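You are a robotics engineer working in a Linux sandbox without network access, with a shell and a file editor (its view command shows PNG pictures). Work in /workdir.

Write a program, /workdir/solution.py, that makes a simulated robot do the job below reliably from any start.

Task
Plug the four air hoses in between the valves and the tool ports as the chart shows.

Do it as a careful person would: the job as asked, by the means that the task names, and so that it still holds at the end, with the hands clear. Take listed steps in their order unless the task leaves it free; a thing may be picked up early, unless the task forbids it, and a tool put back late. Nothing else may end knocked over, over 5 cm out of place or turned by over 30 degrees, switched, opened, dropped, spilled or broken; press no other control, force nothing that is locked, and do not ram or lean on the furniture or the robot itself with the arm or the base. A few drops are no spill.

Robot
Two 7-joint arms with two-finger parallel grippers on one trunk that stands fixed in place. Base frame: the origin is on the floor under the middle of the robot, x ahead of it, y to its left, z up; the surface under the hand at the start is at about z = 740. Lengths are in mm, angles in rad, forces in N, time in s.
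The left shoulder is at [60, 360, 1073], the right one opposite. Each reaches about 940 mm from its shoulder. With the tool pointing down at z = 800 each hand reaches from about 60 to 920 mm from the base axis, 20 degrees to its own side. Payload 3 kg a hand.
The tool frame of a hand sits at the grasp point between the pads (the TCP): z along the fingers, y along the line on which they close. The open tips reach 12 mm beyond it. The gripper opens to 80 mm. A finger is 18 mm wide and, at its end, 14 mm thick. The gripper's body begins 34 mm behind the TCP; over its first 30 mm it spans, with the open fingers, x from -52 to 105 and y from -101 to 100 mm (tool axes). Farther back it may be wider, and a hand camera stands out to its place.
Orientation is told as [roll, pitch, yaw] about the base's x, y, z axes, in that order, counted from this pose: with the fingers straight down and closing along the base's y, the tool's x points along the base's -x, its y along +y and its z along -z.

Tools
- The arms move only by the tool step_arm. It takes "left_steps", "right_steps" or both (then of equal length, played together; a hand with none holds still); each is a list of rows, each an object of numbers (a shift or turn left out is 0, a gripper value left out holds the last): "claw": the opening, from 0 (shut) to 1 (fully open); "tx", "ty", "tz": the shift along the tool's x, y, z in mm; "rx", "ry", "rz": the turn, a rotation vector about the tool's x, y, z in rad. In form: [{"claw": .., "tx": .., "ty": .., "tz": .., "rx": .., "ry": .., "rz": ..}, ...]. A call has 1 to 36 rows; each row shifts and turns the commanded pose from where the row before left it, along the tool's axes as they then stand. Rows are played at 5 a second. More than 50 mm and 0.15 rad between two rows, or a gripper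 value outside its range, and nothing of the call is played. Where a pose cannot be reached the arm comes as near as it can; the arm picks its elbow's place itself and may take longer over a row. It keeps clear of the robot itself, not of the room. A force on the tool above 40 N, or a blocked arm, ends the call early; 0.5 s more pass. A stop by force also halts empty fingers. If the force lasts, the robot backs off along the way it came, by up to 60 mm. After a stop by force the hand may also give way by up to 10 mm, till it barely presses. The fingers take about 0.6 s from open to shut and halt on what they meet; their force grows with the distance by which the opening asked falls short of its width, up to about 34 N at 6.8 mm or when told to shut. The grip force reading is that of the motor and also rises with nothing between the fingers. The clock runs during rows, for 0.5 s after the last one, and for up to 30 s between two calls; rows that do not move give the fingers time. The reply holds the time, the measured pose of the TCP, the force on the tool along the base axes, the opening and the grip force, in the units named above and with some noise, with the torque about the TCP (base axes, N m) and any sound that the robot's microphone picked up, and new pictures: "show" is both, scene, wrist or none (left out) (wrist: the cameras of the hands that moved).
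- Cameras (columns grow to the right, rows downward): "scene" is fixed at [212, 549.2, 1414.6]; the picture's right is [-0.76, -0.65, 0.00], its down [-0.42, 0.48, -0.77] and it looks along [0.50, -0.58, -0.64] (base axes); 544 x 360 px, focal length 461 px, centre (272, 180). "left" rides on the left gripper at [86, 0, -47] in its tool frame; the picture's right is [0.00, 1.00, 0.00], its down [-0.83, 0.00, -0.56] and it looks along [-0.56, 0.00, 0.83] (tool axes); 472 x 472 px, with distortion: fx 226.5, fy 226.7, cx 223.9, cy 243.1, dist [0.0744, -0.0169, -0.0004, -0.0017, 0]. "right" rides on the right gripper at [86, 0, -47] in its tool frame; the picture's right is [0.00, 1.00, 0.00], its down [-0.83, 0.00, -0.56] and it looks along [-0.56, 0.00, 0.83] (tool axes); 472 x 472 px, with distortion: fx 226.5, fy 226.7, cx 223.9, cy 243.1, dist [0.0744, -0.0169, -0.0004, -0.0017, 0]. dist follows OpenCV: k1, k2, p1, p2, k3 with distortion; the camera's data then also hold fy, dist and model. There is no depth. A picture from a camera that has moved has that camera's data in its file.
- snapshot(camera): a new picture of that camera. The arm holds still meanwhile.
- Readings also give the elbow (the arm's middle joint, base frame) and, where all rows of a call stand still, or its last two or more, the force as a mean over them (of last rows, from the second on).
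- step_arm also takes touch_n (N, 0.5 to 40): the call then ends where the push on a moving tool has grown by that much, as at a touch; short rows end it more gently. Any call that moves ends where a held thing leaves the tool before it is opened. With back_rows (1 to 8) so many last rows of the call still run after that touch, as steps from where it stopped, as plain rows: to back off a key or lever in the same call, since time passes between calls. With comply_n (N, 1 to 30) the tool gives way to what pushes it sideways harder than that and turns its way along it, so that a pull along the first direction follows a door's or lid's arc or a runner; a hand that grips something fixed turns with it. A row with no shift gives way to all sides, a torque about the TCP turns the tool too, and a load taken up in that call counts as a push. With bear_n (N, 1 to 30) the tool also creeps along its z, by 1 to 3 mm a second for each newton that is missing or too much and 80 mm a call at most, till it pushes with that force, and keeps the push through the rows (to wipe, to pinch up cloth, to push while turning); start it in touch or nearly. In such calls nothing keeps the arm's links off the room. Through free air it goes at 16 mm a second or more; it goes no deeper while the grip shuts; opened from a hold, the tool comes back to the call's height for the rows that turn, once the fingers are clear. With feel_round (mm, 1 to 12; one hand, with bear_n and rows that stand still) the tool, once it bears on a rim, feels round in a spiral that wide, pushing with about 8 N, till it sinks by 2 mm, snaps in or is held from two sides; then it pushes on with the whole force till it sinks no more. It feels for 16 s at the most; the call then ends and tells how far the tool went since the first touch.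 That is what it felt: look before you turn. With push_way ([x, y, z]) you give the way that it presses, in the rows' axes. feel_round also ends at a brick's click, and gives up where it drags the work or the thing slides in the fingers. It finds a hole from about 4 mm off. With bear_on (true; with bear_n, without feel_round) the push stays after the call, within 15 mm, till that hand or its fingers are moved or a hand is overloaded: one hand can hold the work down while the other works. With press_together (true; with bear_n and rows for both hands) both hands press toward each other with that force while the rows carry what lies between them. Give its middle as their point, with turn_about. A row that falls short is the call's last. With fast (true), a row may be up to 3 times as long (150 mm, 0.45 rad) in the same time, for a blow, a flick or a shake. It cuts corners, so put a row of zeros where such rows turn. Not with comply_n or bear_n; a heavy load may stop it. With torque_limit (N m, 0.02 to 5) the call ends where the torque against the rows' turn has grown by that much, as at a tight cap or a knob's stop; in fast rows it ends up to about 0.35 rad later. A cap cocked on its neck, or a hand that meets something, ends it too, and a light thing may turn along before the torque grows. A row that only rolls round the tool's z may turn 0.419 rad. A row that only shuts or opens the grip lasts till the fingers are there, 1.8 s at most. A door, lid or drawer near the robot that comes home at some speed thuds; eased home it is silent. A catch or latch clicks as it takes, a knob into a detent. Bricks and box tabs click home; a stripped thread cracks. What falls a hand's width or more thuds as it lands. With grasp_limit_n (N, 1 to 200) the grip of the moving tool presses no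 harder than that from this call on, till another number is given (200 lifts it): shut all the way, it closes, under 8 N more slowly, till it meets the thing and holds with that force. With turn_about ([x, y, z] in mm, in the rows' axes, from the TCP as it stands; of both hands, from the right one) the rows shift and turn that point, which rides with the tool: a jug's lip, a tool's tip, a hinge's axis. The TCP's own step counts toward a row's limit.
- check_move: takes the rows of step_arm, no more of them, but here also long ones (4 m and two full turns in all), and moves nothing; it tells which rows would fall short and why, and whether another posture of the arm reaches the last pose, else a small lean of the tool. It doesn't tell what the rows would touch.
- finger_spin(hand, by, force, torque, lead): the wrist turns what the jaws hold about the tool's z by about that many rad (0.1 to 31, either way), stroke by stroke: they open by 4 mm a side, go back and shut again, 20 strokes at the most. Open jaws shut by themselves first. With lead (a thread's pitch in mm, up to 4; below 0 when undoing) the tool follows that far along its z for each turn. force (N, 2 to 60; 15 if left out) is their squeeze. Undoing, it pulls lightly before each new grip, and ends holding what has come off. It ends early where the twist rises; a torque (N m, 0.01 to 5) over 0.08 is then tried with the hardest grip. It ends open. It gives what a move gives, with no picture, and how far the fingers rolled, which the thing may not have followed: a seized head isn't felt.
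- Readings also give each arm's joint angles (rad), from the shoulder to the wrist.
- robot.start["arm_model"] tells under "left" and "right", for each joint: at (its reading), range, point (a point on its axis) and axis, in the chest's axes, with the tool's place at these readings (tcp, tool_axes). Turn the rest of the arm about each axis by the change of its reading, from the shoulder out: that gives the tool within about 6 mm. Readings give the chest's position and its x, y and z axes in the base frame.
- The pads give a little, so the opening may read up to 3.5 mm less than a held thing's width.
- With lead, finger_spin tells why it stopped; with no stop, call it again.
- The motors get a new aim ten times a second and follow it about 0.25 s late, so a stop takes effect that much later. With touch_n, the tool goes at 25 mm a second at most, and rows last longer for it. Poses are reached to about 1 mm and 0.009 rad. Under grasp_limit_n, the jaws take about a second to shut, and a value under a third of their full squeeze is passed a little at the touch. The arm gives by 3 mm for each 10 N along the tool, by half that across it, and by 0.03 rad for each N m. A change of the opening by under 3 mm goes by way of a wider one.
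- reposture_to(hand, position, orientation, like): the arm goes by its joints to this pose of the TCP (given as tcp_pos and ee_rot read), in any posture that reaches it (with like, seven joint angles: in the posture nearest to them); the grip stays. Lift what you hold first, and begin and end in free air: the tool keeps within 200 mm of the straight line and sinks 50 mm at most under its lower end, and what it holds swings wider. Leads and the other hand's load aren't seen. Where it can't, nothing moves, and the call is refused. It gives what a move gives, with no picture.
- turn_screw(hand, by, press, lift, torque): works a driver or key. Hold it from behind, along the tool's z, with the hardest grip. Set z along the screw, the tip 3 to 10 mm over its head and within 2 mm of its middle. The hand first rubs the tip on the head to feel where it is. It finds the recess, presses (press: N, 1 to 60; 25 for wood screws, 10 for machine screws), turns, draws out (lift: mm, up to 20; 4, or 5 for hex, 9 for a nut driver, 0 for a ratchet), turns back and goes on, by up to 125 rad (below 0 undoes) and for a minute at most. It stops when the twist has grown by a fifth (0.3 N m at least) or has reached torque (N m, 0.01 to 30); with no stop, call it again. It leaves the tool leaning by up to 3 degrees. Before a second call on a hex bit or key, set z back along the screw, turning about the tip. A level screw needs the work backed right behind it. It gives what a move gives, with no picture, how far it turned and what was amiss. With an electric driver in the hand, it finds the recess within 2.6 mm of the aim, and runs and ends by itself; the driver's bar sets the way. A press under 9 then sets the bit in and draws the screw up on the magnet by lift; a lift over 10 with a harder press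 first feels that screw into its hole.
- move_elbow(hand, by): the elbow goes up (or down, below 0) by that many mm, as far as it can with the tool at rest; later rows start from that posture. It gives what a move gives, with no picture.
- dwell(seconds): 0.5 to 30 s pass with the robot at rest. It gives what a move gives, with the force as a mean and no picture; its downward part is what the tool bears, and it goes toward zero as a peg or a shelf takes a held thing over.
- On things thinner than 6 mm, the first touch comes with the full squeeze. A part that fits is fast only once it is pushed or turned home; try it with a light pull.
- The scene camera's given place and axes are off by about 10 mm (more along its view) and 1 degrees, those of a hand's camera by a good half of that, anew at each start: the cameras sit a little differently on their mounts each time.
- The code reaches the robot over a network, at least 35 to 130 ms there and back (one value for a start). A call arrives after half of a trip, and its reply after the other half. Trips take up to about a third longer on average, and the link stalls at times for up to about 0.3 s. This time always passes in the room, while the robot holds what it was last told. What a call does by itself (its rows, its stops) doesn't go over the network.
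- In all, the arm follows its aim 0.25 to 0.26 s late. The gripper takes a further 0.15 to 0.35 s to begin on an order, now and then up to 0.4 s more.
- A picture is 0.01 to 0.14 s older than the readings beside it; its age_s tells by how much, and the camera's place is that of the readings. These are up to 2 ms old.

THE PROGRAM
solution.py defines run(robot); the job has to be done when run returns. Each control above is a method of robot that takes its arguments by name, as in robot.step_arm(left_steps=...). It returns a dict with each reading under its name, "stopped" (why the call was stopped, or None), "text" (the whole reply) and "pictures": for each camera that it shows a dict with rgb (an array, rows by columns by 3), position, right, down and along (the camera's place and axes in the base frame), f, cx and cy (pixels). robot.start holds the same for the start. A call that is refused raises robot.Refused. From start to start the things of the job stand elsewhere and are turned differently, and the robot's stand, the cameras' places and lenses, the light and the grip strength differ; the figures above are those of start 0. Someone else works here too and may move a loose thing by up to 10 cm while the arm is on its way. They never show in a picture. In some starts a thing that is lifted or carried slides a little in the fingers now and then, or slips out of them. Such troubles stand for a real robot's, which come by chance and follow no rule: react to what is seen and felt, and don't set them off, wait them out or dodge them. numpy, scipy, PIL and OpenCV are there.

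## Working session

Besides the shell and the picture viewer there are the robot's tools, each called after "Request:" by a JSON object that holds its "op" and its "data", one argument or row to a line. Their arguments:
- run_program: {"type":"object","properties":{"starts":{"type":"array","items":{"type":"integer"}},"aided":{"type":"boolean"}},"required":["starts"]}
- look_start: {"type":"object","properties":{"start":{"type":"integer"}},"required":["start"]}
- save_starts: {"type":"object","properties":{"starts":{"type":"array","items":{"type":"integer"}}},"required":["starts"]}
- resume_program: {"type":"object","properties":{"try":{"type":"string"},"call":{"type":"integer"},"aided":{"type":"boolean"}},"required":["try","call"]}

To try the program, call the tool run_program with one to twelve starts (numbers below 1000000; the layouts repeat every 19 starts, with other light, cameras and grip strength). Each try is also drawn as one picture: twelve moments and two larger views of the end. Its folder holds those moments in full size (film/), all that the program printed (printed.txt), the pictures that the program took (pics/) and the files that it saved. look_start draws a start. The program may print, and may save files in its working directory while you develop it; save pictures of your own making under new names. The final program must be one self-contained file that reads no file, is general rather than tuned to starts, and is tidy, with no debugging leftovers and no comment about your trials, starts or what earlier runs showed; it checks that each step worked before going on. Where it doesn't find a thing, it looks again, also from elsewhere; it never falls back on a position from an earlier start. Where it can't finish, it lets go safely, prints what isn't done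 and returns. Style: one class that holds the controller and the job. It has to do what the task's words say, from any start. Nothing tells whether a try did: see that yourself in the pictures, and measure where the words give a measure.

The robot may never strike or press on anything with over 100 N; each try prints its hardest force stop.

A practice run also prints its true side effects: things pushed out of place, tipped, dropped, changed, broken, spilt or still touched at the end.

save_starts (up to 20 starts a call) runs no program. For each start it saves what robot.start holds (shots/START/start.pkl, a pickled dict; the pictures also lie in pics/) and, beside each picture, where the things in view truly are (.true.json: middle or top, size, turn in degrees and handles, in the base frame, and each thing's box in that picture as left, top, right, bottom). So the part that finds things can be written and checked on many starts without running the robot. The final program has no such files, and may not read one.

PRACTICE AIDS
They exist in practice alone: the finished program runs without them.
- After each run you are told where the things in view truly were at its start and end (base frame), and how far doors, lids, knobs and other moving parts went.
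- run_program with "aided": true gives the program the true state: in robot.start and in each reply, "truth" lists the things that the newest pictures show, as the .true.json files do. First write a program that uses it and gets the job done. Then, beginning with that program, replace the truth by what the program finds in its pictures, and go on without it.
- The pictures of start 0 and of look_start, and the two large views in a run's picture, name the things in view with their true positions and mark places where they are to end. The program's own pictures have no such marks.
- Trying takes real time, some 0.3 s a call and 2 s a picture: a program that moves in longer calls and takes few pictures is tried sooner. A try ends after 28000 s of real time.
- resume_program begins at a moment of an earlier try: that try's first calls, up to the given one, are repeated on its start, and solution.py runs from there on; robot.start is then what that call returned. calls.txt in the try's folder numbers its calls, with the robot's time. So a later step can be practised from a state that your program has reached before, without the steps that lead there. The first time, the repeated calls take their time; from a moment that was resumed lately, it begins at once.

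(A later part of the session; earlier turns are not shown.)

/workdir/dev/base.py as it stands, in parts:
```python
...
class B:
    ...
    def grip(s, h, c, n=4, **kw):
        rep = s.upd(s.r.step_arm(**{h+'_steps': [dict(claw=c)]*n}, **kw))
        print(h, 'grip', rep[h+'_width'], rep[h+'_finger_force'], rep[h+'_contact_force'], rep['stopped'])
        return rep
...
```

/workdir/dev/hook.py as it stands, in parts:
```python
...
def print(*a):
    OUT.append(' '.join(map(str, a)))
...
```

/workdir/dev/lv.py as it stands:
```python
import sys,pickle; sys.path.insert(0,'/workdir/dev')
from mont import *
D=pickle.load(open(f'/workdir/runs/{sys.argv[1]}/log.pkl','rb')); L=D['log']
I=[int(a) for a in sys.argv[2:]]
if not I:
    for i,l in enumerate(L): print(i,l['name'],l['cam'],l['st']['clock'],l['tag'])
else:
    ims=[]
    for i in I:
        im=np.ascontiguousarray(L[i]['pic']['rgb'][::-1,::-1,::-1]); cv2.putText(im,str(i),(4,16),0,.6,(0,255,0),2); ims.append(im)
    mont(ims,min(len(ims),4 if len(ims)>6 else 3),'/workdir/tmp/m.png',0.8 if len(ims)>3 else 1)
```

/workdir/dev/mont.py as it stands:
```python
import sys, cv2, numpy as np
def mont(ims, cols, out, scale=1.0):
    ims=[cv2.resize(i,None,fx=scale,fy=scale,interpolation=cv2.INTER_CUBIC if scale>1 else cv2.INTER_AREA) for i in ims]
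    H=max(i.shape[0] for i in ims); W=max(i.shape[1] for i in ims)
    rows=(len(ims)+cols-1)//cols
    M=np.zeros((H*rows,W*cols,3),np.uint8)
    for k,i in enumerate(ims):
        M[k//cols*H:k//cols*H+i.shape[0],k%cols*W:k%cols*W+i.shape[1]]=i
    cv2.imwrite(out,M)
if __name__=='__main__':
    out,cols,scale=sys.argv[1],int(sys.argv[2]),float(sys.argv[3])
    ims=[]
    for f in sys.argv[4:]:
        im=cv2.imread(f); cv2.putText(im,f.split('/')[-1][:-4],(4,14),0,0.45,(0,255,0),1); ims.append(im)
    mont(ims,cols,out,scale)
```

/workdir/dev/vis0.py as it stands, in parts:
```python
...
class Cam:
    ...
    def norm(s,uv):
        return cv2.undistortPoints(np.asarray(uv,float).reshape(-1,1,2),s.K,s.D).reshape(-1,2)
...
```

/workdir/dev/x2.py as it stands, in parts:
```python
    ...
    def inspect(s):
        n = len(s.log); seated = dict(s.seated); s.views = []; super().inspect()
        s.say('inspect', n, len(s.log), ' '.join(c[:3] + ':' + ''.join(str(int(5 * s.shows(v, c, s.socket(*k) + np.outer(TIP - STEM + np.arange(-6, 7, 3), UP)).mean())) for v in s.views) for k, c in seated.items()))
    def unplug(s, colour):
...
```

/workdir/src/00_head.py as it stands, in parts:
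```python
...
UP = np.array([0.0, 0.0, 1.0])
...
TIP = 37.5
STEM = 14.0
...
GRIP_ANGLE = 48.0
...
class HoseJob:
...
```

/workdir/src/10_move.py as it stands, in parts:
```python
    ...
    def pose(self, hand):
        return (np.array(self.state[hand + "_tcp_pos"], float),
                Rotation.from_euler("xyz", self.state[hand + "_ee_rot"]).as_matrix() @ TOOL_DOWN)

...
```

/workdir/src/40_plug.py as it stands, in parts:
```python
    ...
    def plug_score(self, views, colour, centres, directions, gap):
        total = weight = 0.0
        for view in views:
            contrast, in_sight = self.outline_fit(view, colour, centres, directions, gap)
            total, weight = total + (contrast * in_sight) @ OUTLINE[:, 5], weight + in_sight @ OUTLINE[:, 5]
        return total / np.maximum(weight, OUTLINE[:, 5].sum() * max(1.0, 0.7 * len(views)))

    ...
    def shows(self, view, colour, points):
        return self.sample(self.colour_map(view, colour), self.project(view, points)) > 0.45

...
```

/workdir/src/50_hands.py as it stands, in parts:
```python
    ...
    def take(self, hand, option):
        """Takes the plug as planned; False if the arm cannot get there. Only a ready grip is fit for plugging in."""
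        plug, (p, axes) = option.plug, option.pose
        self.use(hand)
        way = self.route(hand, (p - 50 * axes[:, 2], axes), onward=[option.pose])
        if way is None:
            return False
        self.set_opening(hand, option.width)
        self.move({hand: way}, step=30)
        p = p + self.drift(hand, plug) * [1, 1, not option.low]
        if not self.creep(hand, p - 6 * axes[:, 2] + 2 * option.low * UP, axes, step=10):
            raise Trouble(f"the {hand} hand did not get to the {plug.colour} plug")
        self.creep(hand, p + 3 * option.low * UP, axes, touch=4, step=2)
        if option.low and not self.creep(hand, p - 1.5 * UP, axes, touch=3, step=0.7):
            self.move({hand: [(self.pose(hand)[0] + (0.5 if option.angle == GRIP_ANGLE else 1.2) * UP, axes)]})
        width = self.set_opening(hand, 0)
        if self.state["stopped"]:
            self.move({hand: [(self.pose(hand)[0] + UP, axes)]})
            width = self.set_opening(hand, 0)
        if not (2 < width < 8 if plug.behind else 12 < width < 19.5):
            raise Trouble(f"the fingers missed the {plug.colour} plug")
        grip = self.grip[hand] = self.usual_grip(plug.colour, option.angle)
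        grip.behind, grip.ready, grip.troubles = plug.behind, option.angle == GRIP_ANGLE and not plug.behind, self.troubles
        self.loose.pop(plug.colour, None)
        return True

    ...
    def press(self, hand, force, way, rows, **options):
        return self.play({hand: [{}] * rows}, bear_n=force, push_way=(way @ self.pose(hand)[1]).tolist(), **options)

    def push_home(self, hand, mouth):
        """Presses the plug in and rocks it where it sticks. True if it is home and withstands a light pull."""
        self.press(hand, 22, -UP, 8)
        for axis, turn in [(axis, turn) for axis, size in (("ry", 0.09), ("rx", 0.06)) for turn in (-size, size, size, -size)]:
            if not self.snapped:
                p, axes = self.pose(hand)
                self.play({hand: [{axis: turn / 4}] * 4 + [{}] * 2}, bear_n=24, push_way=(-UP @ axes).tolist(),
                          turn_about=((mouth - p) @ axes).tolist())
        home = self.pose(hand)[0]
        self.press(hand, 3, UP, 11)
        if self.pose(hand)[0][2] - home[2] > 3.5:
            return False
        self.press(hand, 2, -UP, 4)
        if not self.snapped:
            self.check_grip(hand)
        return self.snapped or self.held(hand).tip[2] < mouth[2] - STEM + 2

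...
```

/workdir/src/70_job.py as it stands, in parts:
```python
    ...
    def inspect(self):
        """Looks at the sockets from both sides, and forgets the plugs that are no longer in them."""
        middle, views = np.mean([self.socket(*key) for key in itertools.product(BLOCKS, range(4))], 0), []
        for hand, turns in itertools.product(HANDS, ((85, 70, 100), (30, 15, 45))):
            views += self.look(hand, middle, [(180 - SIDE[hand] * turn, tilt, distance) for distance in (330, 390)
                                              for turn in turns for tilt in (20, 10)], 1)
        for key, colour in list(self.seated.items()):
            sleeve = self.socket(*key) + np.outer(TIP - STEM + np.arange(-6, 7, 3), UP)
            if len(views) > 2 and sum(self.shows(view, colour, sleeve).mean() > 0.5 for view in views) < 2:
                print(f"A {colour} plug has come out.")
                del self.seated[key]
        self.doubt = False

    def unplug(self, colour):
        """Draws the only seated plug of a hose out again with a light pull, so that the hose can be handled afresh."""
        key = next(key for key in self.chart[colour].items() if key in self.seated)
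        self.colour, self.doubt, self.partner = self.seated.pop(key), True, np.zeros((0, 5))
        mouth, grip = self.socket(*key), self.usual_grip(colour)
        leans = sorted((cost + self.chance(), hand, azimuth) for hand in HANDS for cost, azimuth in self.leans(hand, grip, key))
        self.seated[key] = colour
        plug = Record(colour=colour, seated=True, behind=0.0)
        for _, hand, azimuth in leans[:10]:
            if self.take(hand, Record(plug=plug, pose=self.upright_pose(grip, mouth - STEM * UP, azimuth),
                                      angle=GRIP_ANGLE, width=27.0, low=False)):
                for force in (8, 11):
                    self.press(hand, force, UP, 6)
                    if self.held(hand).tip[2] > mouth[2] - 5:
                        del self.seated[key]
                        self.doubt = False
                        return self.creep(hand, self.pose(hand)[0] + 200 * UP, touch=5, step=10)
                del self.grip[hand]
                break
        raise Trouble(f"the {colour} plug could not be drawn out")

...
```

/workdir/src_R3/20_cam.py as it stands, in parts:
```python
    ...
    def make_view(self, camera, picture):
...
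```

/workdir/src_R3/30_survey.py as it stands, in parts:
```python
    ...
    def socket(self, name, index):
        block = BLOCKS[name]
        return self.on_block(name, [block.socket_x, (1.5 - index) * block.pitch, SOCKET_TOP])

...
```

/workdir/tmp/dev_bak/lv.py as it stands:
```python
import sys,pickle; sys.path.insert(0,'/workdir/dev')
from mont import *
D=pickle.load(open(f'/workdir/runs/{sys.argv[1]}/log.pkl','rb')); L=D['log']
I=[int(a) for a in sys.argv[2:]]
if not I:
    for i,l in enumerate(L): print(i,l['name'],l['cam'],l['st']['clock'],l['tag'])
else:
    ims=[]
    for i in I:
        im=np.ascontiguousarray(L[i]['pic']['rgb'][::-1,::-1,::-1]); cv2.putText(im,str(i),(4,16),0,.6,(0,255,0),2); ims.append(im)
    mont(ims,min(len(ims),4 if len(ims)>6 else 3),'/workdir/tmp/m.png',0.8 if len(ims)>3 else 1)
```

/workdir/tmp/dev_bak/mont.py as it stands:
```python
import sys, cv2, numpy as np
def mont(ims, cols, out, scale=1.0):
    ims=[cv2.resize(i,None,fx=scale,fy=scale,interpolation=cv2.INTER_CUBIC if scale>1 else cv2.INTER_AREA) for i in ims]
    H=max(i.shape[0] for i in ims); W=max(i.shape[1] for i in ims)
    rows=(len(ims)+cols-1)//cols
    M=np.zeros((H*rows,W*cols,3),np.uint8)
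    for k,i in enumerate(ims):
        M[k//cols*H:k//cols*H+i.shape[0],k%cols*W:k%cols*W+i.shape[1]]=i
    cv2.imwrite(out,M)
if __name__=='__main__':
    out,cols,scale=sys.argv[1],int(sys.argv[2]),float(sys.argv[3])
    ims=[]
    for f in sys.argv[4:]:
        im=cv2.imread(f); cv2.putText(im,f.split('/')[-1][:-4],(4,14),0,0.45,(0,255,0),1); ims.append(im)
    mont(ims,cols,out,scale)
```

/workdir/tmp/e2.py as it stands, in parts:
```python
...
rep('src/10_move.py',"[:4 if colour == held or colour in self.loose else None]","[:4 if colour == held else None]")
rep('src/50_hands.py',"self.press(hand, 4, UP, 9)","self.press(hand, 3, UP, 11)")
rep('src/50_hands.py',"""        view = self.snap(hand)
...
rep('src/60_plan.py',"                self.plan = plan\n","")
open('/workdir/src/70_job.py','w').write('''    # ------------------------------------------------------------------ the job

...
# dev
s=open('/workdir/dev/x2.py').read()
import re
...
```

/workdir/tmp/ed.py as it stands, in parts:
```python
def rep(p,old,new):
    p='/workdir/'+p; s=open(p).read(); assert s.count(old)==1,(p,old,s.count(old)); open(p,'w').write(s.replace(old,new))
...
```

View /workdir/tmp/m.png

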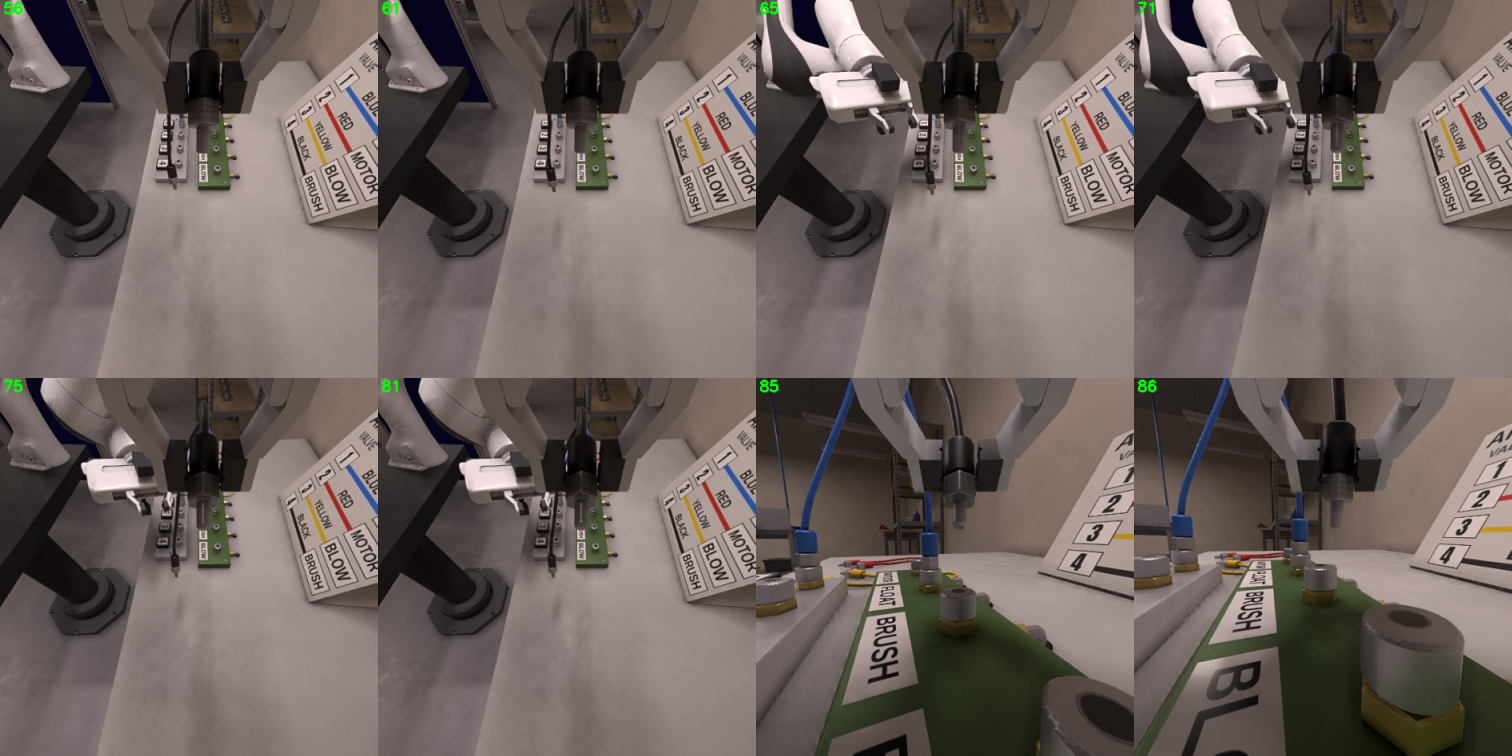

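```bash
cd /workdir && cat dev/off.py; cat > tmp/t12.py <<'E'
import sys,pickle; sys.path.insert(0,'/workdir/dev')
exec(''.join(open(f).read() for f in sorted(__import__('glob').glob('/workdir/src/*.py'))))
class R: pass
def load(run):
    D=pickle.load(open(f'/workdir/runs/{run}/log.pkl','rb')); r=R(); r.start=D['log'][0]['st']; s=HoseJob(r)
    s.mount,s.blocks,s.table=D['mount'],D['blocks'],D['table']; return s,D['log']
def view(s,l): s.state.update(l['st']); return s.make_view(l['cam'],l['pic'])
for run,sets in (('038_start7',(27,31,52,97,101,132,136,151)),('035_start6',(95,100,105))):
    s,L=load(run)
    for n in sets:
        V=[view(s,l) for l in L[n:n+4]]; out=[]
        for k,c in L[n]['seated'].items():
            m=s.socket(*k); rises=np.arange(-3,12,0.5); 
            C=m+np.outer(TIP-STEM+rises,UP); D=np.tile(-UP,(len(C),1))
            sc=s.plug_score(V,c,C,D,1.0); i=sc.argmax()
            T=[t['centre'][2] for l in L[n:n+4] for t in l['st'].get('truth',[]) if t['name']==c+' hose plug' and np.linalg.norm(np.array(t['centre'])-m)<30][:1]
            sh=''.join(str(int(5*s.shows(v,c,m+np.outer(TIP-STEM+np.arange(-6,7,3),UP)).mean())) for v in V)
            out.append(f'{c[:3]} {rises[i]}/{sc[i]:.2f}/{sh}/{T}')
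        print(n,' '.join(out))
E
python tmp/t12.py
```

```text
import sys,pickle,glob,time,types,numpy as np,cv2
sys.path.insert(0,'/workdir/dev')
from mont import mont
np.set_printoptions(precision=2,suppress=True,linewidth=200)
src=''.join(open(f).read() for f in sorted(glob.glob('/workdir/src/*.py')))
open('/workdir/tmp/main.py','w').write(src); sys.path.insert(0,'/workdir/tmp')
from main import *
def job(k=0):
    S=pickle.load(open(f'/workdir/shots/{k%19}/start.pkl','rb'))
    return HoseJob(types.SimpleNamespace(start=S)),S
from base import rpy2R
def mk(j,l):
    v=j.make_view(l['cam'],l['pic']); h=l['cam']
    v.tool=(np.array(l['st'][h+'_tcp_pos']),rpy2R(l['st'][h+'_ee_rot'])); v.width=l['st'][h+'_width']; return v
def tplugs(truth,col):
    out=[]
    for t in truth:
        if t['name']==col+' hose plug':
            a=np.radians(t['yaw']-90); e=np.radians(t['tilt'])
            d=np.array([np.cos(a)*np.sin(e),np.sin(a)*np.sin(e),-np.cos(e)])
            out.append((np.array(t['centre'])-13.5*d,d))
    return out
def draw(j,v,im,c,d,col=(0,255,0),sc=1):
    n=j.unit(np.cross(d,c-v.p))
    for s0,s1,r in ((-10.5,10.5,7.5),(10.5,23.5,8.6),(23.5,37.5,3.5)):
        P=j.project(v,np.array([c+s0*d+r*n,c+s1*d+r*n,c+s1*d-r*n,c+s0*d-r*n]))
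        cv2.polylines(im,[np.round(((P+.5)*sc-.5)*8).astype(np.int32)],True,col,1,cv2.LINE_AA,3)
def cmp(p,T):
    if not T: return 'no truth'
    c,d=min(T,key=lambda t:np.linalg.norm(t[0]-p.centre))
    return f'{p.score:.2f} e={np.round(p.centre-c,1)} a={np.degrees(np.arccos(np.clip(d@p.direction,-1,1))):.0f}'
27 blu 1.5/0.49/5555/[798.0]
31 blu 3.5/0.51/5555/[799.0]
52 blu 1.0/0.51/5555/[798.0] blu 0.0/0.63/5555/[796.0] bla 7.5/0.32/5555/[805.0]
97 blu 1.5/0.45/5555/[798.0] blu -0.5/0.50/5555/[796.0] bla -1.5/0.45/5055/[796.0] bla 0.0/0.44/5555/[797.0] red 2.0/0.46/0555/[798.0]
101 blu 1.5/0.42/5555/[798.0] blu -0.5/0.52/5555/[796.0] bla -0.5/0.43/5055/[796.0] bla 0.0/0.45/5555/[797.0] red 3.0/0.45/0555/[799.0]
132 blu 1.0/0.44/5555/[798.0] blu -0.5/0.54/5555/[796.0] bla 0.5/0.39/4055/[796.0] bla 0.5/0.50/3555/[797.0] red 1.5/0.45/0555/[798.0] red 1.0/0.62/5555/[798.0] yel 2.5/0.46/5555/[799.0]
136 blu 1.5/0.43/5525/[798.0] blu -0.5/0.55/5555/[796.0] bla 0.5/0.37/3055/[796.0] bla 0.5/0.50/3555/[797.0] red 1.5/0.44/0555/[798.0] red 1.0/0.62/5555/[798.0] yel 3.5/0.46/5555/[800.0]
151 blu 1.5/0.39/5505/[798.0] blu -0.5/0.50/5555/[796.0] bla 0.0/0.47/5355/[796.0] bla 0.0/0.49/0555/[797.0] red 2.0/0.44/0545/[798.0] red 1.0/0.61/5555/[798.0] yel -0.5/0.55/5555/[796.0] yel 0.5/0.35/4555/[797.0]
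95 blu 2.5/0.56/5555/[798.0] blu 1.0/0.58/5555/[797.0] bla 0.0/0.39/5055/[798.0] bla 1.0/0.43/5555/[797.0] yel 1.5/0.41/5555/[796.0]
100 blu 9.5/0.13/0000/[] blu 1.0/0.51/5555/[798.0] bla 0.0/0.41/2055/[798.0] bla 0.5/0.47/5555/[797.0] yel 1.0/0.41/5555/[796.0]
105 blu 10.0/0.12/0000/[] blu 0.5/0.50/5555/[798.0] bla -0.5/0.37/0055/[798.0] bla 0.0/0.47/5555/[797.0] yel 1.5/0.41/5555/[796.0]
```

```bash
cd /workdir && cat > tmp/e3.py <<'E'
import sys; sys.path.insert(0,'/workdir/tmp')
from ed import *
rep('src/70_job.py','''        for key, colour in list(self.seated.items()):
            sleeve = self.socket(*key) + np.outer(TIP - STEM + np.arange(-6, 7, 3), UP)
            if len(views) > 2 and sum(self.shows(view, colour, sleeve).mean() > 0.5 for view in views) < 2:
''','''        rises = np.arange(-2, 12, 0.5)
        for key, colour in list(self.seated.items()) if len(views) > 2 else ():
            scores = self.plug_score(views, colour, self.socket(*key) + np.outer(TIP - STEM + rises, UP), np.tile(-UP, (len(rises), 1)), 1.0)
            if scores[rises < 4].max() < max(0.17, scores.max() - 0.05):
''')
rep('src/70_job.py',"for force in (8, 11):","for force in (9, 13, 17, 17):")
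rep('src/50_hands.py','''        self.press(hand, 3, UP, 11)
        if self.pose(hand)[0][2] - home[2] > 3.5:
            return False
        self.press(hand, 2, -UP, 4)
''','''        if "pop" in (self.press(hand, 3, UP, 11).get("heard") or "") or self.pose(hand)[0][2] - home[2] > 3.5:
            return False
        for force in (10, 2):
            self.press(hand, force, -UP, 4)
''')
rep('src/50_hands.py',"(0.5 if option.angle == GRIP_ANGLE else 1.2) * UP","(1.2 if plug.behind else 0.5 if option.angle == GRIP_ANGLE else 2.0) * UP")
rep('src/50_hands.py',"""        grip.behind, grip.ready, grip.troubles = plug.behind, option.angle == GRIP_ANGLE and not plug.behind, self.troubles
""","""        grip.behind, grip.troubles = plug.behind, self.troubles
        grip.ready = option.angle == GRIP_ANGLE and 12 < width < 16.3
""")
rep('dev/x2.py',"""' '.join(c[:3] + ':' + ''.join(str(int(5 * s.shows(v, c, s.socket(*k) + np.outer(TIP - STEM + np.arange(-6, 7, 3), UP)).mean())) for v in s.views) for k, c in seated.items()))""",
"""' '.join(c[:3] + ':%.2f/%.1f' % (sc[:12].max(), sc.argmax() / 2 - 2) for k, c in seated.items() for sc in [s.plug_score(s.views, c, s.socket(*k) + np.outer(TIP - STEM + np.arange(-2, 12, 0.5), UP), np.tile(-UP, (28, 1)), 1.0)]))""")
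E
python tmp/e3.py && python dev/lint.py && dev/mk.sh dev/x2.py && sed -i "s|out.append(f'{c\[:3\]} {rises\[i\]}/{sc\[i\]:.2f}/{sh}/{T}')|out.append(f'{c[:3]} {sc[rises<4].max():.2f}/{sc[i]:.2f}')|" tmp/t12.py && python tmp/t12.py | sed -n '3p;10,11p'; cat dev/x2.py | tail -12
```

```text
undefined set() set() unused set() set() lines 1361
52 blu 0.51/0.51 blu 0.63/0.63 bla 0.21/0.32
100 blu 0.12/0.13 blu 0.51/0.51 bla 0.41/0.41 bla 0.47/0.47 yel 0.41/0.41
105 blu 0.11/0.12 blu 0.50/0.50 bla 0.37/0.37 bla 0.47/0.47 yel 0.41/0.41
        if s.state['clock'] > 2600: raise RuntimeError('too long')
        super().advance(colours)


def run(robot):
    s = Dev(robot)
    try:
        s.prepare = (lambda: 0) if RESUME else s.prepare; s.run(); s.say('END')
    except Exception:
        print(traceback.format_exc()[-500:])
    s.scene(); s.dump(); open('out.txt', 'w').write('\n'.join(OUT) + '\n')
    builtins.print('seated', len(s.seated), [l[9:70] if l.startswith('Trouble') else l[-90:] for l in OUT if l.startswith(('Trouble', 'Not ', 'A ', 'real')) or 'Error' in l])
```

Request:
{"op": "run_program", "data": {
  "starts": [12,13,14,15,16,17],
  "aided": true
}}

```text
start 12: the program ran to its end; ended at 749 s after 540 calls; force stops 0; side effects: none; picture: runs/039_start12/film.png
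truly, at the start (base frame, mm): blue air hose middle [728.0, -290.0, 749.0]; blue hose plug middle [608.0, -257.0, 748.0], turned -87.0 degrees; blue hose plug middle [610.0, -313.0, 748.0], turned -87.0 degrees; red air hose middle [761.0, 403.0, 744.0]; red hose plug middle [647.0, 353.0, 748.0], turned -53.0 degrees; red hose plug middle [680.0, 308.0, 748.0], turned -53.0 degrees; yellow air hose middle [728.0, 153.0, 744.0]; yellow hose plug middle [630.0, 218.0, 748.0], turned -121.0 degrees; yellow hose plug middle [602.0, 170.0, 748.0], turned -120.0 degrees; black air hose middle [835.0, -316.0, 744.0]; black hose plug middle [723.0, -262.0, 748.0], turned -103.0 degrees; black hose plug middle [711.0, -317.0, 748.0], turned -103.0 degrees
truly, at the end (base frame, mm): blue air hose middle [715.0, 11.0, 914.0]; blue hose plug middle [652.0, 40.0, 796.0], turned -62.0 degrees; blue hose plug middle [764.0, -12.0, 796.0], turned -23.0 degrees; red air hose middle [711.0, 15.0, 914.0]; red hose plug middle [764.0, 63.0, 796.0], turned -165.0 degrees; red hose plug middle [652.0, -20.0, 796.0], turned -172.0 degrees; yellow air hose middle [722.0, -99.0, 908.0]; yellow hose plug middle [653.0, -80.0, 796.0], turned -100.0 degrees; yellow hose plug middle [764.0, -164.0, 796.0], turned -69.0 degrees; black air hose middle [709.0, -122.0, 913.0]; black hose plug middle [652.0, -140.0, 796.0], turned -7.0 degrees; black hose plug middle [763.0, -89.0, 796.0], turned -70.0 degrees
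seated 8 ['the black plug slipped in the right hand', 'real 732 calls 293 checks 73 views 65']

start 13: the program ran to its end; ended at 743 s after 537 calls; force stops 0; side effects: none; picture: runs/039_start13/film.png
truly, at the start (base frame, mm): blue air hose middle [722.0, -325.0, 746.0]; blue hose plug middle [621.0, -246.0, 748.0], turned -106.0 degrees; blue hose plug middle [606.0, -300.0, 748.0], turned -106.0 degrees; red air hose middle [831.0, 226.0, 746.0]; red hose plug middle [747.0, 315.0, 748.0], turned -124.0 degrees; red hose plug middle [723.0, 284.0, 749.0], turned -130.0 degrees; yellow air hose middle [768.0, 215.0, 744.0]; yellow hose plug middle [646.0, 242.0, 748.0], turned -90.0 degrees; yellow hose plug middle [647.0, 186.0, 748.0], turned -90.0 degrees; black air hose middle [837.0, -301.0, 744.0]; black hose plug middle [715.0, -279.0, 748.0], turned -87.0 degrees; black hose plug middle [717.0, -335.0, 748.0], turned -87.0 degrees
truly, at the end (base frame, mm): blue air hose middle [722.0, 11.0, 913.0]; blue hose plug middle [652.0, 40.0, 796.0], turned -53.0 degrees; blue hose plug middle [764.0, -12.0, 796.0], turned -20.0 degrees; red air hose middle [709.0, 22.0, 914.0]; red hose plug middle [764.0, 64.0, 796.0], turned -122.0 degrees; red hose plug middle [652.0, -20.0, 796.0], turned -175.0 degrees; yellow air hose middle [712.0, -126.0, 914.0]; yellow hose plug middle [653.0, -81.0, 797.0], turned -92.0 degrees; yellow hose plug middle [764.0, -164.0, 796.0], turned -106.0 degrees; black air hose middle [706.0, -116.0, 912.0]; black hose plug middle [652.0, -140.0, 796.0], turned -10.0 degrees; black hose plug middle [763.0, -88.0, 796.0], turned -74.0 degrees
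seated 8 ['real 740 calls 288 checks 71 views 69']

start 14: the program ran to its end; ended at 723 s after 533 calls; force stops 0; side effects: none; picture: runs/039_start14/film.png
truly, at the start (base frame, mm): blue air hose middle [733.0, -431.0, 744.0]; blue hose plug middle [616.0, -388.0, 748.0], turned -97.0 degrees; blue hose plug middle [609.0, -444.0, 748.0], turned -97.0 degrees; red air hose middle [712.0, 233.0, 744.0]; red hose plug middle [619.0, 315.0, 748.0], turned -119.0 degrees; red hose plug middle [592.0, 266.0, 748.0], turned -119.0 degrees; yellow air hose middle [759.0, 138.0, 744.0]; yellow hose plug middle [649.0, 178.0, 748.0], turned -108.0 degrees; yellow hose plug middle [631.0, 125.0, 748.0], turned -108.0 degrees; black air hose middle [776.0, -248.0, 744.0]; black hose plug middle [651.0, -253.0, 748.0], turned -73.0 degrees; black hose plug middle [667.0, -307.0, 748.0], turned -73.0 degrees
truly, at the end (base frame, mm): blue air hose middle [711.0, 21.0, 915.0]; blue hose plug middle [652.0, 40.0, 796.0], turned -60.0 degrees; blue hose plug middle [764.0, -12.0, 796.0], turned -20.0 degrees; red air hose middle [714.0, 10.0, 914.0]; red hose plug middle [764.0, 63.0, 796.0], turned -177.0 degrees; red hose plug middle [652.0, -20.0, 796.0], turned -158.0 degrees; yellow air hose middle [722.0, -95.0, 907.0]; yellow hose plug middle [652.0, -80.0, 796.0], turned -58.0 degrees; yellow hose plug middle [764.0, -164.0, 796.0], turned -100.0 degrees; black air hose middle [713.0, -131.0, 910.0]; black hose plug middle [652.0, -140.0, 796.0], turned -8.0 degrees; black hose plug middle [764.0, -88.0, 796.0], turned -67.0 degrees
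seated 8 ['real 760 calls 274 checks 71 views 73']

start 15: the program ran to its end; ended at 727 s after 539 calls; force stops 0; side effects: none; picture: runs/039_start15/film.png
truly, at the start (base frame, mm): blue air hose middle [839.0, -439.0, 744.0]; blue hose plug middle [727.0, -391.0, 748.0], turned -100.0 degrees; blue hose plug middle [716.0, -426.0, 748.0], turned -108.0 degrees; red air hose middle [719.0, 293.0, 744.0]; red hose plug middle [600.0, 256.0, 748.0], turned -60.0 degrees; red hose plug middle [629.0, 207.0, 748.0], turned -60.0 degrees; yellow air hose middle [818.0, 162.0, 744.0]; yellow hose plug middle [700.0, 201.0, 748.0], turned -95.0 degrees; yellow hose plug middle [695.0, 145.0, 748.0], turned -95.0 degrees; black air hose middle [713.0, -331.0, 744.0]; black hose plug middle [599.0, -284.0, 748.0], turned -99.0 degrees; black hose plug middle [589.0, -339.0, 748.0], turned -98.0 degrees
truly, at the end (base frame, mm): blue air hose middle [712.0, 22.0, 909.0]; blue hose plug middle [763.0, -12.0, 796.0], turned -64.0 degrees; blue hose plug middle [652.0, 40.0, 796.0], turned -125.0 degrees; red air hose middle [710.0, 15.0, 914.0]; red hose plug middle [764.0, 63.0, 796.0], turned 178.0 degrees; red hose plug middle [652.0, -20.0, 796.0], turned -175.0 degrees; yellow air hose middle [710.0, -121.0, 914.0]; yellow hose plug middle [652.0, -80.0, 796.0], turned -38.0 degrees; yellow hose plug middle [764.0, -164.0, 796.0], turned -103.0 degrees; black air hose middle [714.0, -114.0, 910.0]; black hose plug middle [764.0, -88.0, 796.0], turned -65.0 degrees; black hose plug middle [652.0, -140.0, 796.0], turned -21.0 degrees
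seated 8 ['real 750 calls 283 checks 74 views 69']

start 16: the program ran to its end; ended at 892 s after 647 calls; force stops 0; side effects: none; picture: runs/039_start16/film.png
truly, at the start (base frame, mm): blue air hose middle [724.0, -413.0, 744.0]; blue hose plug middle [599.0, -409.0, 748.0], turned -79.0 degrees; blue hose plug middle [610.0, -464.0, 748.0], turned -79.0 degrees; red air hose middle [714.0, 347.0, 744.0]; red hose plug middle [597.0, 304.0, 748.0], turned -57.0 degrees; red hose plug middle [628.0, 257.0, 748.0], turned -57.0 degrees; yellow air hose middle [726.0, 150.0, 744.0]; yellow hose plug middle [612.0, 197.0, 748.0], turned -100.0 degrees; yellow hose plug middle [602.0, 142.0, 748.0], turned -100.0 degrees; black air hose middle [750.0, -330.0, 744.0]; black hose plug middle [638.0, -277.0, 748.0], turned -102.0 degrees; black hose plug middle [626.0, -332.0, 748.0], turned -102.0 degrees
truly, at the end (base frame, mm): blue air hose middle [711.0, 20.0, 915.0]; blue hose plug middle [652.0, 40.0, 796.0], turned -68.0 degrees; blue hose plug middle [764.0, -12.0, 796.0], turned -27.0 degrees; red air hose middle [719.0, 13.0, 913.0]; red hose plug middle [764.0, 64.0, 796.0], turned -104.0 degrees; red hose plug middle [653.0, -20.0, 796.0], turned -146.0 degrees; yellow air hose middle [712.0, -127.0, 914.0]; yellow hose plug middle [653.0, -80.0, 796.0], turned -97.0 degrees; yellow hose plug middle [763.0, -164.0, 796.0], turned -86.0 degrees; black air hose middle [715.0, -119.0, 912.0]; black hose plug middle [652.0, -140.0, 796.0], turned -11.0 degrees; black hose plug middle [764.0, -88.0, 796.0], turned -20.0 degrees
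seated 8 ['the red hose is no longer where it was', 'the red hose is no longer where it was', 'the red hose is no longer where it was', 'real 906 calls 331 checks 97 views 87']

start 17: the program ran to its end; ended at 867 s after 616 calls; force stops 0; side effects: none; picture: runs/039_start17/film.png
truly, at the start (base frame, mm): blue air hose middle [719.0, -279.0, 751.0]; blue hose plug middle [596.0, -294.0, 748.0], turned -66.0 degrees; blue hose plug middle [619.0, -346.0, 748.0], turned -67.0 degrees; red air hose middle [741.0, 252.0, 744.0]; red hose plug middle [627.0, 302.0, 748.0], turned -101.0 degrees; red hose plug middle [616.0, 247.0, 748.0], turned -101.0 degrees; yellow air hose middle [791.0, 151.0, 744.0]; yellow hose plug middle [670.0, 172.0, 748.0], turned -86.0 degrees; yellow hose plug middle [670.0, 117.0, 748.0], turned -86.0 degrees; black air hose middle [830.0, -270.0, 744.0]; black hose plug middle [707.0, -253.0, 748.0], turned -85.0 degrees; black hose plug middle [712.0, -309.0, 748.0], turned -85.0 degrees
truly, at the end (base frame, mm): blue air hose middle [701.0, 19.0, 903.0]; blue hose plug middle [763.0, -12.0, 797.0], turned -11.0 degrees; blue hose plug middle [652.0, 40.0, 796.0], turned 34.0 degrees; red air hose middle [713.0, 9.0, 913.0]; red hose plug middle [764.0, 63.0, 797.0], turned -179.0 degrees; red hose plug middle [652.0, -20.0, 796.0], turned -153.0 degrees; yellow air hose middle [711.0, -117.0, 914.0]; yellow hose plug middle [653.0, -80.0, 796.0], turned -32.0 degrees; yellow hose plug middle [764.0, -164.0, 796.0], turned -104.0 degrees; black air hose middle [713.0, -110.0, 912.0]; black hose plug middle [652.0, -140.0, 796.0], turned -10.0 degrees; black hose plug middle [764.0, -89.0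, 796.0], turned -74.0 degrees
seated 8 ['the red hose is no longer where it was', 'real 914 calls 324 checks 78 views 82']
```

```bash
cd /workdir; rm -rf src_H4; cp -r src src_H4; grep -h inspect runs/039*/out.txt; for k in 16 17; do echo $k; grep -B3 -A3 Trouble runs/039_start$k/out.txt | grep -vE "==|RECOVER|^--" | sed 's/\.0\b//g; s/  */ /g' | cut -c1-170; done; grep -h "^\[[0-9]*\] take" runs/039*/out.txt | grep -v "angle 48 behind 0 cost [01]\." | grep -v "cost 1[012]" | sed 's/  */ /g'; grep -h "carried" runs/039*/out.txt | cut -d' ' -f2- | sed 's/gap.*//' | sort | uniq -c
```

```text
[743] inspect 61 65 blu:0.50/0.0 blu:0.55/0.0 bla:0.47/-0.5 bla:0.46/-0.5 yel:0.36/0.0 yel:0.58/-0.5 red:0.49/0.0 red:0.45/0.0
[737] inspect 65 69 blu:0.43/0.0 blu:0.54/0.0 bla:0.36/1.0 bla:0.33/0.5 red:0.39/0.5 red:0.46/0.5 yel:0.42/-0.5 yel:0.30/2.0
[713] inspect 69 73 blu:0.49/-0.5 blu:0.52/-0.5 bla:0.48/-0.5 bla:0.44/0.0 red:0.43/0.0 red:0.48/0.0 yel:0.52/-0.5 yel:0.33/0.0
[721] inspect 65 69 bla:0.55/-1.0 bla:0.48/-1.0 blu:0.44/-0.5 blu:0.48/0.0 red:0.46/0.0 red:0.51/0.0 yel:0.56/-1.0 yel:0.35/0.5
[886] inspect 83 87 blu:0.49/0.0 blu:0.55/-0.5 bla:0.49/-1.0 bla:0.45/-0.5 yel:0.35/0.5 yel:0.46/-1.0 red:0.54/-0.5 red:0.40/0.0
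[861] inspect 78 82 blu:0.46/0.0 blu:0.45/0.0 bla:0.41/0.0 bla:0.37/0.5 red:0.41/0.5 red:0.39/0.5 yel:0.36/-0.5 yel:0.29/1.0
16
[577] hanging [ 715. 295. 1141.] waited 5 #[51, 52, 53] [665. 203. 945.] dir 86 19 0.73 [([665, 203, 945], 20)]
[577] take right red [660. 193. 959.] az 214 tilt 63 w 36 angle 48 behind 0 cost 0.7
Trouble: the red hose is no longer where it was
[603] hanging [ 715. 294. 1141.] waited 5 #[56, 57, 58] [664. 207. 930.] dir 90 21 0.73 [([663, 207, 931], 21)]
[603] take right red [659. 198. 945.] az 212 tilt 63 w 36 angle 48 behind 0 cost 0.9
Trouble: the red hose is no longer where it was
[629] hanging [ 715. 294. 1141.] waited 5 #[61, 62, 63] [663. 209. 926.] dir 90 22 0.69 [([662, 209, 926], 21)]
[629] take right red [657. 200. 940.] az 201 tilt 61 w 36 angle 48 behind 0 cost 1.2
Trouble: the red hose is no longer where it was
17
[556] hanging [ 715. 296. 1140.] waited 9 #[51, 52, 53] [664. 204. 945.] dir 87 19 0.7 [([664, 204, 945], 20)]
[556] take right red [659. 194. 959.] az 214 tilt 62 w 36 angle 48 behind 0 cost 0.7
Trouble: the red hose is no longer where it was
[586] hanging [ 715. 296. 1140.] waited 9 #[57, 58, 59] [662. 209. 929.] dir 89 21 0.67 [([662, 208, 929], 21)]
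[90] take right blue [ 627. -314. 755.] az 184 tilt 41 w 36.0 angle 48.0 behind 0 cost 3.6
[134] take left blue [ 671. -293. 968.] az 127 tilt 68 w 36.0 angle 48.0 behind 0 cost 0.1
[239] take right black [ 728. -321. 755.] az 168 tilt 42 w 36.0 angle 48.0 behind 0 cost 1.3 unreachable
[239] take right black [ 728. -321. 755.] az 168 tilt 42 w 26.0 angle 48.0 behind 0 cost 2.1 unreachable
[239] take right black [ 728. -321. 753.] az 168 tilt 0 w 36.0 angle 90 behind 0 cost 3.2
[269] take right black [ 728. -324. 755.] az 168 tilt 43 w 36.0 angle 48.0 behind 0 cost 2.5 unreachable
[269] take right black [ 728. -324. 755.] az 168 tilt 43 w 26.0 angle 48.0 behind 0 cost 3.3 unreachable
[269] take right black [ 728. -324. 752.] az 168 tilt 1 w 36.0 angle 90 behind 0 cost 4.0
[313] take left black [ 663. -297. 967.] az 123 tilt 67 w 36.0 angle 48.0 behind 0 cost 0.4
[350] take right black [ 721. -334. 1054.] az 285 tilt 61 w 36.0 angle 48.0 behind 0 cost 1.5
[484] take right yellow [683. 189. 982.] az 203 tilt 68 w 36.0 angle 48.0 behind 0 cost 1.1
[628] take right red [661. 192. 965.] az 213 tilt 63 w 36.0 angle 48.0 behind 0 cost 0.7
[92] take right blue [ 621. -306. 755.] az 164 tilt 41 w 36.0 angle 48.0 behind 0 cost 0.3
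[138] take left blue [ 680. -293. 993.] az 130 tilt 73 w 36.0 angle 48.0 behind 0 cost 0.2
[227] take right black [ 734. -335. 755.] az 181 tilt 45 w 36.0 angle 48.0 behind 0 cost 3.3 unreachable
[227] take right black [ 734. -335. 753.] az 181 tilt 3 w 36.0 angle 90 behind 0 cost 3.9
[273] take left black [ 656. -298. 978.] az 134 tilt 65 w 36.0 angle 48.0 behind 0 cost 0.2
[309] take right black [ 711. -340. 1053.] az 286 tilt 62 w 36.0 angle 48.0 behind 0 cost 1.4
[394] take left red [736. 274. 755.] az 139 tilt 42 w 36.0 angle 48.0 behind 0 cost 13.2 unreachable
[394] take left red [760. 305. 753.] az 143 tilt 0 w 26.0 angle 90 behind 0 cost 14.3
[447] take right red [655. 194. 968.] az 225 tilt 65 w 36.0 angle 48.0 behind 0 cost 0.2
[484] take left red [ 710. 240. 1051.] az 74 tilt 61 w 36.0 angle 48.0 behind 0 cost 1.4
[615] take right yellow [655. 193. 966.] az 225 tilt 64 w 36.0 angle 48.0 behind 0 cost 0.2
[89] take right blue [ 625. -445. 755.] az 175 tilt 42 w 36.0 angle 48.0 behind 0 cost 0.3
[135] take left blue [ 658. -295. 965.] az 135 tilt 66 w 36.0 angle 48.0 behind 0 cost 0.2
[227] take right black [ 684. -302. 755.] az 195 tilt 42 w 36.0 angle 48.0 behind 0 cost 1.1 unreachable
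[227] take right black [ 684. -302. 755.] az 195 tilt 42 w 26.0 angle 48.0 behind 0 cost 1.9 unreachable
[227] take right black [ 684. -302. 753.] az 195 tilt 0 w 36.0 angle 90 behind 0 cost 3.2
[290] take left black [ 660. -295. 973.] az 135 tilt 66 w 36.0 angle 48.0 behind 0 cost 0.2
[324] take right black [ 712. -342. 1047.] az 275 tilt 59 w 36.0 angle 48.0 behind 0 cost 1.0
[452] take right red [662. 194. 963.] az 214 tilt 63 w 36.0 angle 48.0 behind 0 cost 0.6
[582] take right yellow [687. 192. 988.] az 215 tilt 71 w 36.0 angle 48.0 behind 0 cost 1.0
[618] take left yellow [713. 252. 990.] az 103 tilt 53 w 36.0 angle 48.0 behind 0 cost 0.3
[92] take right black [ 605. -341. 755.] az 173 tilt 42 w 36.0 angle 48.0 behind 0 cost 4.9
[138] take left black [ 662. -292. 968.] az 135 tilt 66 w 36.0 angle 48.0 behind 0 cost 0.2
[231] take right blue [ 733. -431. 755.] az 163 tilt 42 w 26.0 angle 48.0 behind 0 cost 1.6 unreachable
[231] take right blue [ 733. -431. 755.] az 163 tilt 42 w 21.0 angle 48.0 behind 0 cost 2.4 unreachable
[231] take right blue [ 744. -393. 756.] az 171 tilt 38 w 26.0 angle 48.0 behind 0 cost 2.4 unreachable
[231] take right blue [ 744. -393. 756.] az 171 tilt 38 w 21.0 angle 48.0 behind 0 cost 3.2 unreachable
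[231] take right blue [ 733. -431. 753.] az 163 tilt 0 w 26.0 angle 90 behind 0 cost 3.6
[275] take left blue [ 660. -295. 968.] az 135 tilt 65 w 36.0 angle 48.0 behind 0 cost 0.4
[312] take right blue [ 711. -338. 1058.] az 286 tilt 61 w 36.0 angle 48.0 behind 0 cost 1.4
[452] take right red [657. 195. 964.] az 225 tilt 65 w 36.0 angle 48.0 behind 0 cost 0.4
[586] take right yellow [658. 196. 960.] az 225 tilt 65 w 36.0 angle 48.0 behind 0 cost 0.7
[621] take left yellow [ 705. 246. 1056.] az 85 tilt 60 w 36.0 angle 48.0 behind 0 cost 1.1
[93] take right blue [ 627. -461. 756.] az 193 tilt 40 w 36.0 angle 48.0 behind 0 cost 0.3
[156] take left blue [ 663. -296. 959.] az 135 tilt 65 w 36.0 angle 48.0 behind 0 cost 0.2
[253] take right black [ 643. -336. 758.] az 170 tilt 42 w 36.0 angle 48.0 behind 0 cost 0.7
[296] take left black [ 663. -296. 967.] az 135 tilt 66 w 36.0 angle 48.0 behind 0 cost 0.2
[434] take right yellow [662. 196. 969.] az 225 tilt 66 w 36.0 angle 48.0 behind 0 cost 0.4
[577] take right red [660. 193. 959.] az 214 tilt 63 w 36.0 angle 48.0 behind 0 cost 0.7
[603] take right red [659. 198. 945.] az 212 tilt 63 w 36.0 angle 48.0 behind 0 cost 0.9
[629] take right red [657. 200. 940.] az 201 tilt 61 w 36.0 angle 48.0 behind 0 cost 1.2
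[679] take left red [624. 230. 752.] az 259 tilt 0 w 26.0 angle 270 behind 57 cost 16.4
[733] take right red [702. 240. 921.] az 225 tilt 67 w 36.0 angle 48.0 behind 0 cost 1.3
[775] take left red [ 674. 269. 1048.] az 99 tilt 68 w 36.0 angle 48.0 behind 0 cost 1.6
[95] take right blue [ 611. -287. 755.] az 205 tilt 42 w 36.0 angle 48.0 behind 0 cost 1.1
[142] take left blue [ 769. -302. 954.] az 133 tilt 64 w 36.0 angle 48.0 behind 0 cost 0.3 unreachable
[142] take left blue [ 770. -302. 954.] az 122 tilt 65 w 36.0 angle 48.0 behind 0 cost 0.4 unreachable
[142] take left blue [ 771. -301. 954.] az 110 tilt 66 w 36.0 angle 48.0 behind 0 cost 0.8 unreachable
[142] take left blue [ 768. -303. 954.] az 145 tilt 63 w 36.0 angle 48.0 behind 0 cost 0.9 unreachable
[142] take left blue [ 772. -301. 954.] az 99 tilt 66 w 36.0 angle 48.0 behind 0 cost 1.2 unreachable
[142] take left blue [ 768. -304. 954.] az 156 tilt 61 w 36.0 angle 48.0 behind 0 cost 1.4 unreachable
[178] take left blue [ 659. -297. 970.] az 133 tilt 64 w 36.0 angle 48.0 behind 0 cost 0.3
[271] take right black [ 730. -307. 752.] az 187 tilt 4 w 36.0 angle 90 behind 0 cost 4.5
[320] take left black [ 659. -297. 973.] az 134 tilt 66 w 36.0 angle 48.0 behind 0 cost 0.2
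[358] take right black [ 713. -335. 1051.] az 286 tilt 62 w 36.0 angle 48.0 behind 0 cost 1.4
[556] take right red [659. 194. 959.] az 214 tilt 62 w 36.0 angle 48.0 behind 0 cost 0.7
[586] take right red [657. 199. 943.] az 212 tilt 63 w 36.0 angle 48.0 behind 0 cost 1.0
[719] take right yellow [658. 195. 966.] az 225 tilt 64 w 36.0 angle 48.0 behind 0 cost 0.3
[758] take left yellow [ 709. 240. 1059.] az 74 tilt 62 w 36.0 angle 48.0 behind 0 cost 1.4
      2 carried left [(('port', 0), 100), (('valve', 1), 180)] 
      1 carried left [(('port', 1), 110), (('valve', 0), 200)] 
      1 carried left [(('port', 2), 110), (('valve', 3), 250)] 
      5 carried left [(('valve', 0), 110), (('port', 1), 250)] 
      2 carried left [(('valve', 2), 170), (('port', 3), 280)] 
      4 carried right [(('port', 0), 90), (('valve', 1), 190)] 
      4 carried right [(('valve', 2), 180), (('port', 3), 260)] 
      5 carried right [(('valve', 3), 160), (('port', 2), 250)] 
```

```bash
cd /workdir && python dev/lv.py 039_start16 | sed -n 50,67p | awk '{printf "%s:%s:%s:%d ", $1,$2,$3,$4}'; python dev/lv.py 039_start16 53 54 58 59 63 64; python - <<'E'
import pickle,numpy as np
L=pickle.load(open('/workdir/runs/039_start16/log.pkl','rb'))['log']
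for i in range(49,66):
    l=L[i]; print(i,l['name'][:6],l['st']['clock'],l['st']['left_width'],l['st']['right_tcp_pos'],[(t['centre'],t['tilt']) for t in l['st']['truth'] if t['name']=='red hose plug'])
E
```

```text
49:drift/take:left:537 50:settle/settle:left:562 51:settle/settle:left:566 52:look/hanging_end:right:573 53:look/hanging_end:right:577 54:drift/take:right:586 55:settle/settle:left:591 56:settle/settle:left:595 57:look/hanging_end:right:599 58:look/hanging_end:right:603 59:drift/take:right:611 60:settle/settle:left:616 61:settle/settle:left:620 62:look/hanging_end:right:624 63:look/hanging_end:right:628 64:drift/take:right:636 65:look/scan:left:675 66:look/scan:left:678 49 drift/ 537.4 35.9 [289.9, -579.8, 970.2] [([597.0, 304.0, 748.0], 90), ([628.0, 257.0, 748.0], 90)]
50 settle 562.4 14.7 [289.9, -579.9, 970.2] [([715.0, 303.0, 1126.0], 52), ([665.0, 203.0, 945.0], 20)]
51 settle 566.3 14.7 [289.9, -579.9, 970.2] [([715.0, 303.0, 1126.0], 52), ([665.0, 203.0, 945.0], 20)]
52 look/h 573.1 14.7 [591.6, 168.4, 1160.7] [([715.0, 303.0, 1126.0], 52), ([665.0, 203.0, 945.0], 20)]
53 look/h 577.0 14.7 [658.2, 86.4, 1159.4] [([715.0, 303.0, 1126.0], 52), ([665.0, 203.0, 945.0], 20)]
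54 drift/ 586.1 14.7 [631.5, 161.6, 984.3] [([715.0, 303.0, 1126.0], 52), ([659.0, 208.0, 945.0], 21)]
55 settle 591.2 14.7 [599.0, 124.8, 1009.1] [([715.0, 303.0, 1126.0], 52), ([663.0, 207.0, 931.0], 21)]
56 settle 595.1 14.7 [599.0, 124.8, 1009.1] [([715.0, 303.0, 1126.0], 52), ([663.0, 207.0, 931.0], 21)]
57 look/h 599.2 14.7 [590.9, 165.6, 1160.1] [([715.0, 303.0, 1126.0], 52), ([663.0, 207.0, 931.0], 21)]
58 look/h 603.1 14.7 [660.9, 86.5, 1158.9] [([715.0, 303.0, 1126.0], 52), ([663.0, 207.0, 931.0], 21)]
59 drift/ 611.1 14.7 [628.2, 163.9, 970.7] [([715.0, 303.0, 1126.0], 52), ([652.0, 201.0, 935.0], 19)]
60 settle 616.5 14.7 [597.8, 124.9, 996.0] [([715.0, 303.0, 1126.0], 52), ([662.0, 209.0, 926.0], 21)]
61 settle 620.5 14.7 [597.9, 124.9, 996.0] [([715.0, 303.0, 1126.0], 52), ([662.0, 209.0, 926.0], 21)]
62 look/h 624.8 14.7 [589.9, 169.0, 1158.4] [([715.0, 303.0, 1126.0], 53), ([662.0, 209.0, 926.0], 21)]
63 look/h 628.8 14.7 [657.5, 84.4, 1160.5] [([716.0, 303.0, 1126.0], 53), ([662.0, 209.0, 926.0], 21)]
64 drift/ 636.8 14.8 [623.4, 170.3, 964.6] [([715.0, 303.0, 1126.0], 54), ([664.0, 206.0, 916.0], 20)]
65 look/s 675.1 35.7 [290.0, -579.6, 970.2] [([626.0, 303.0, 749.0], 86), ([600.0, 313.0, 748.0], 90)]
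```

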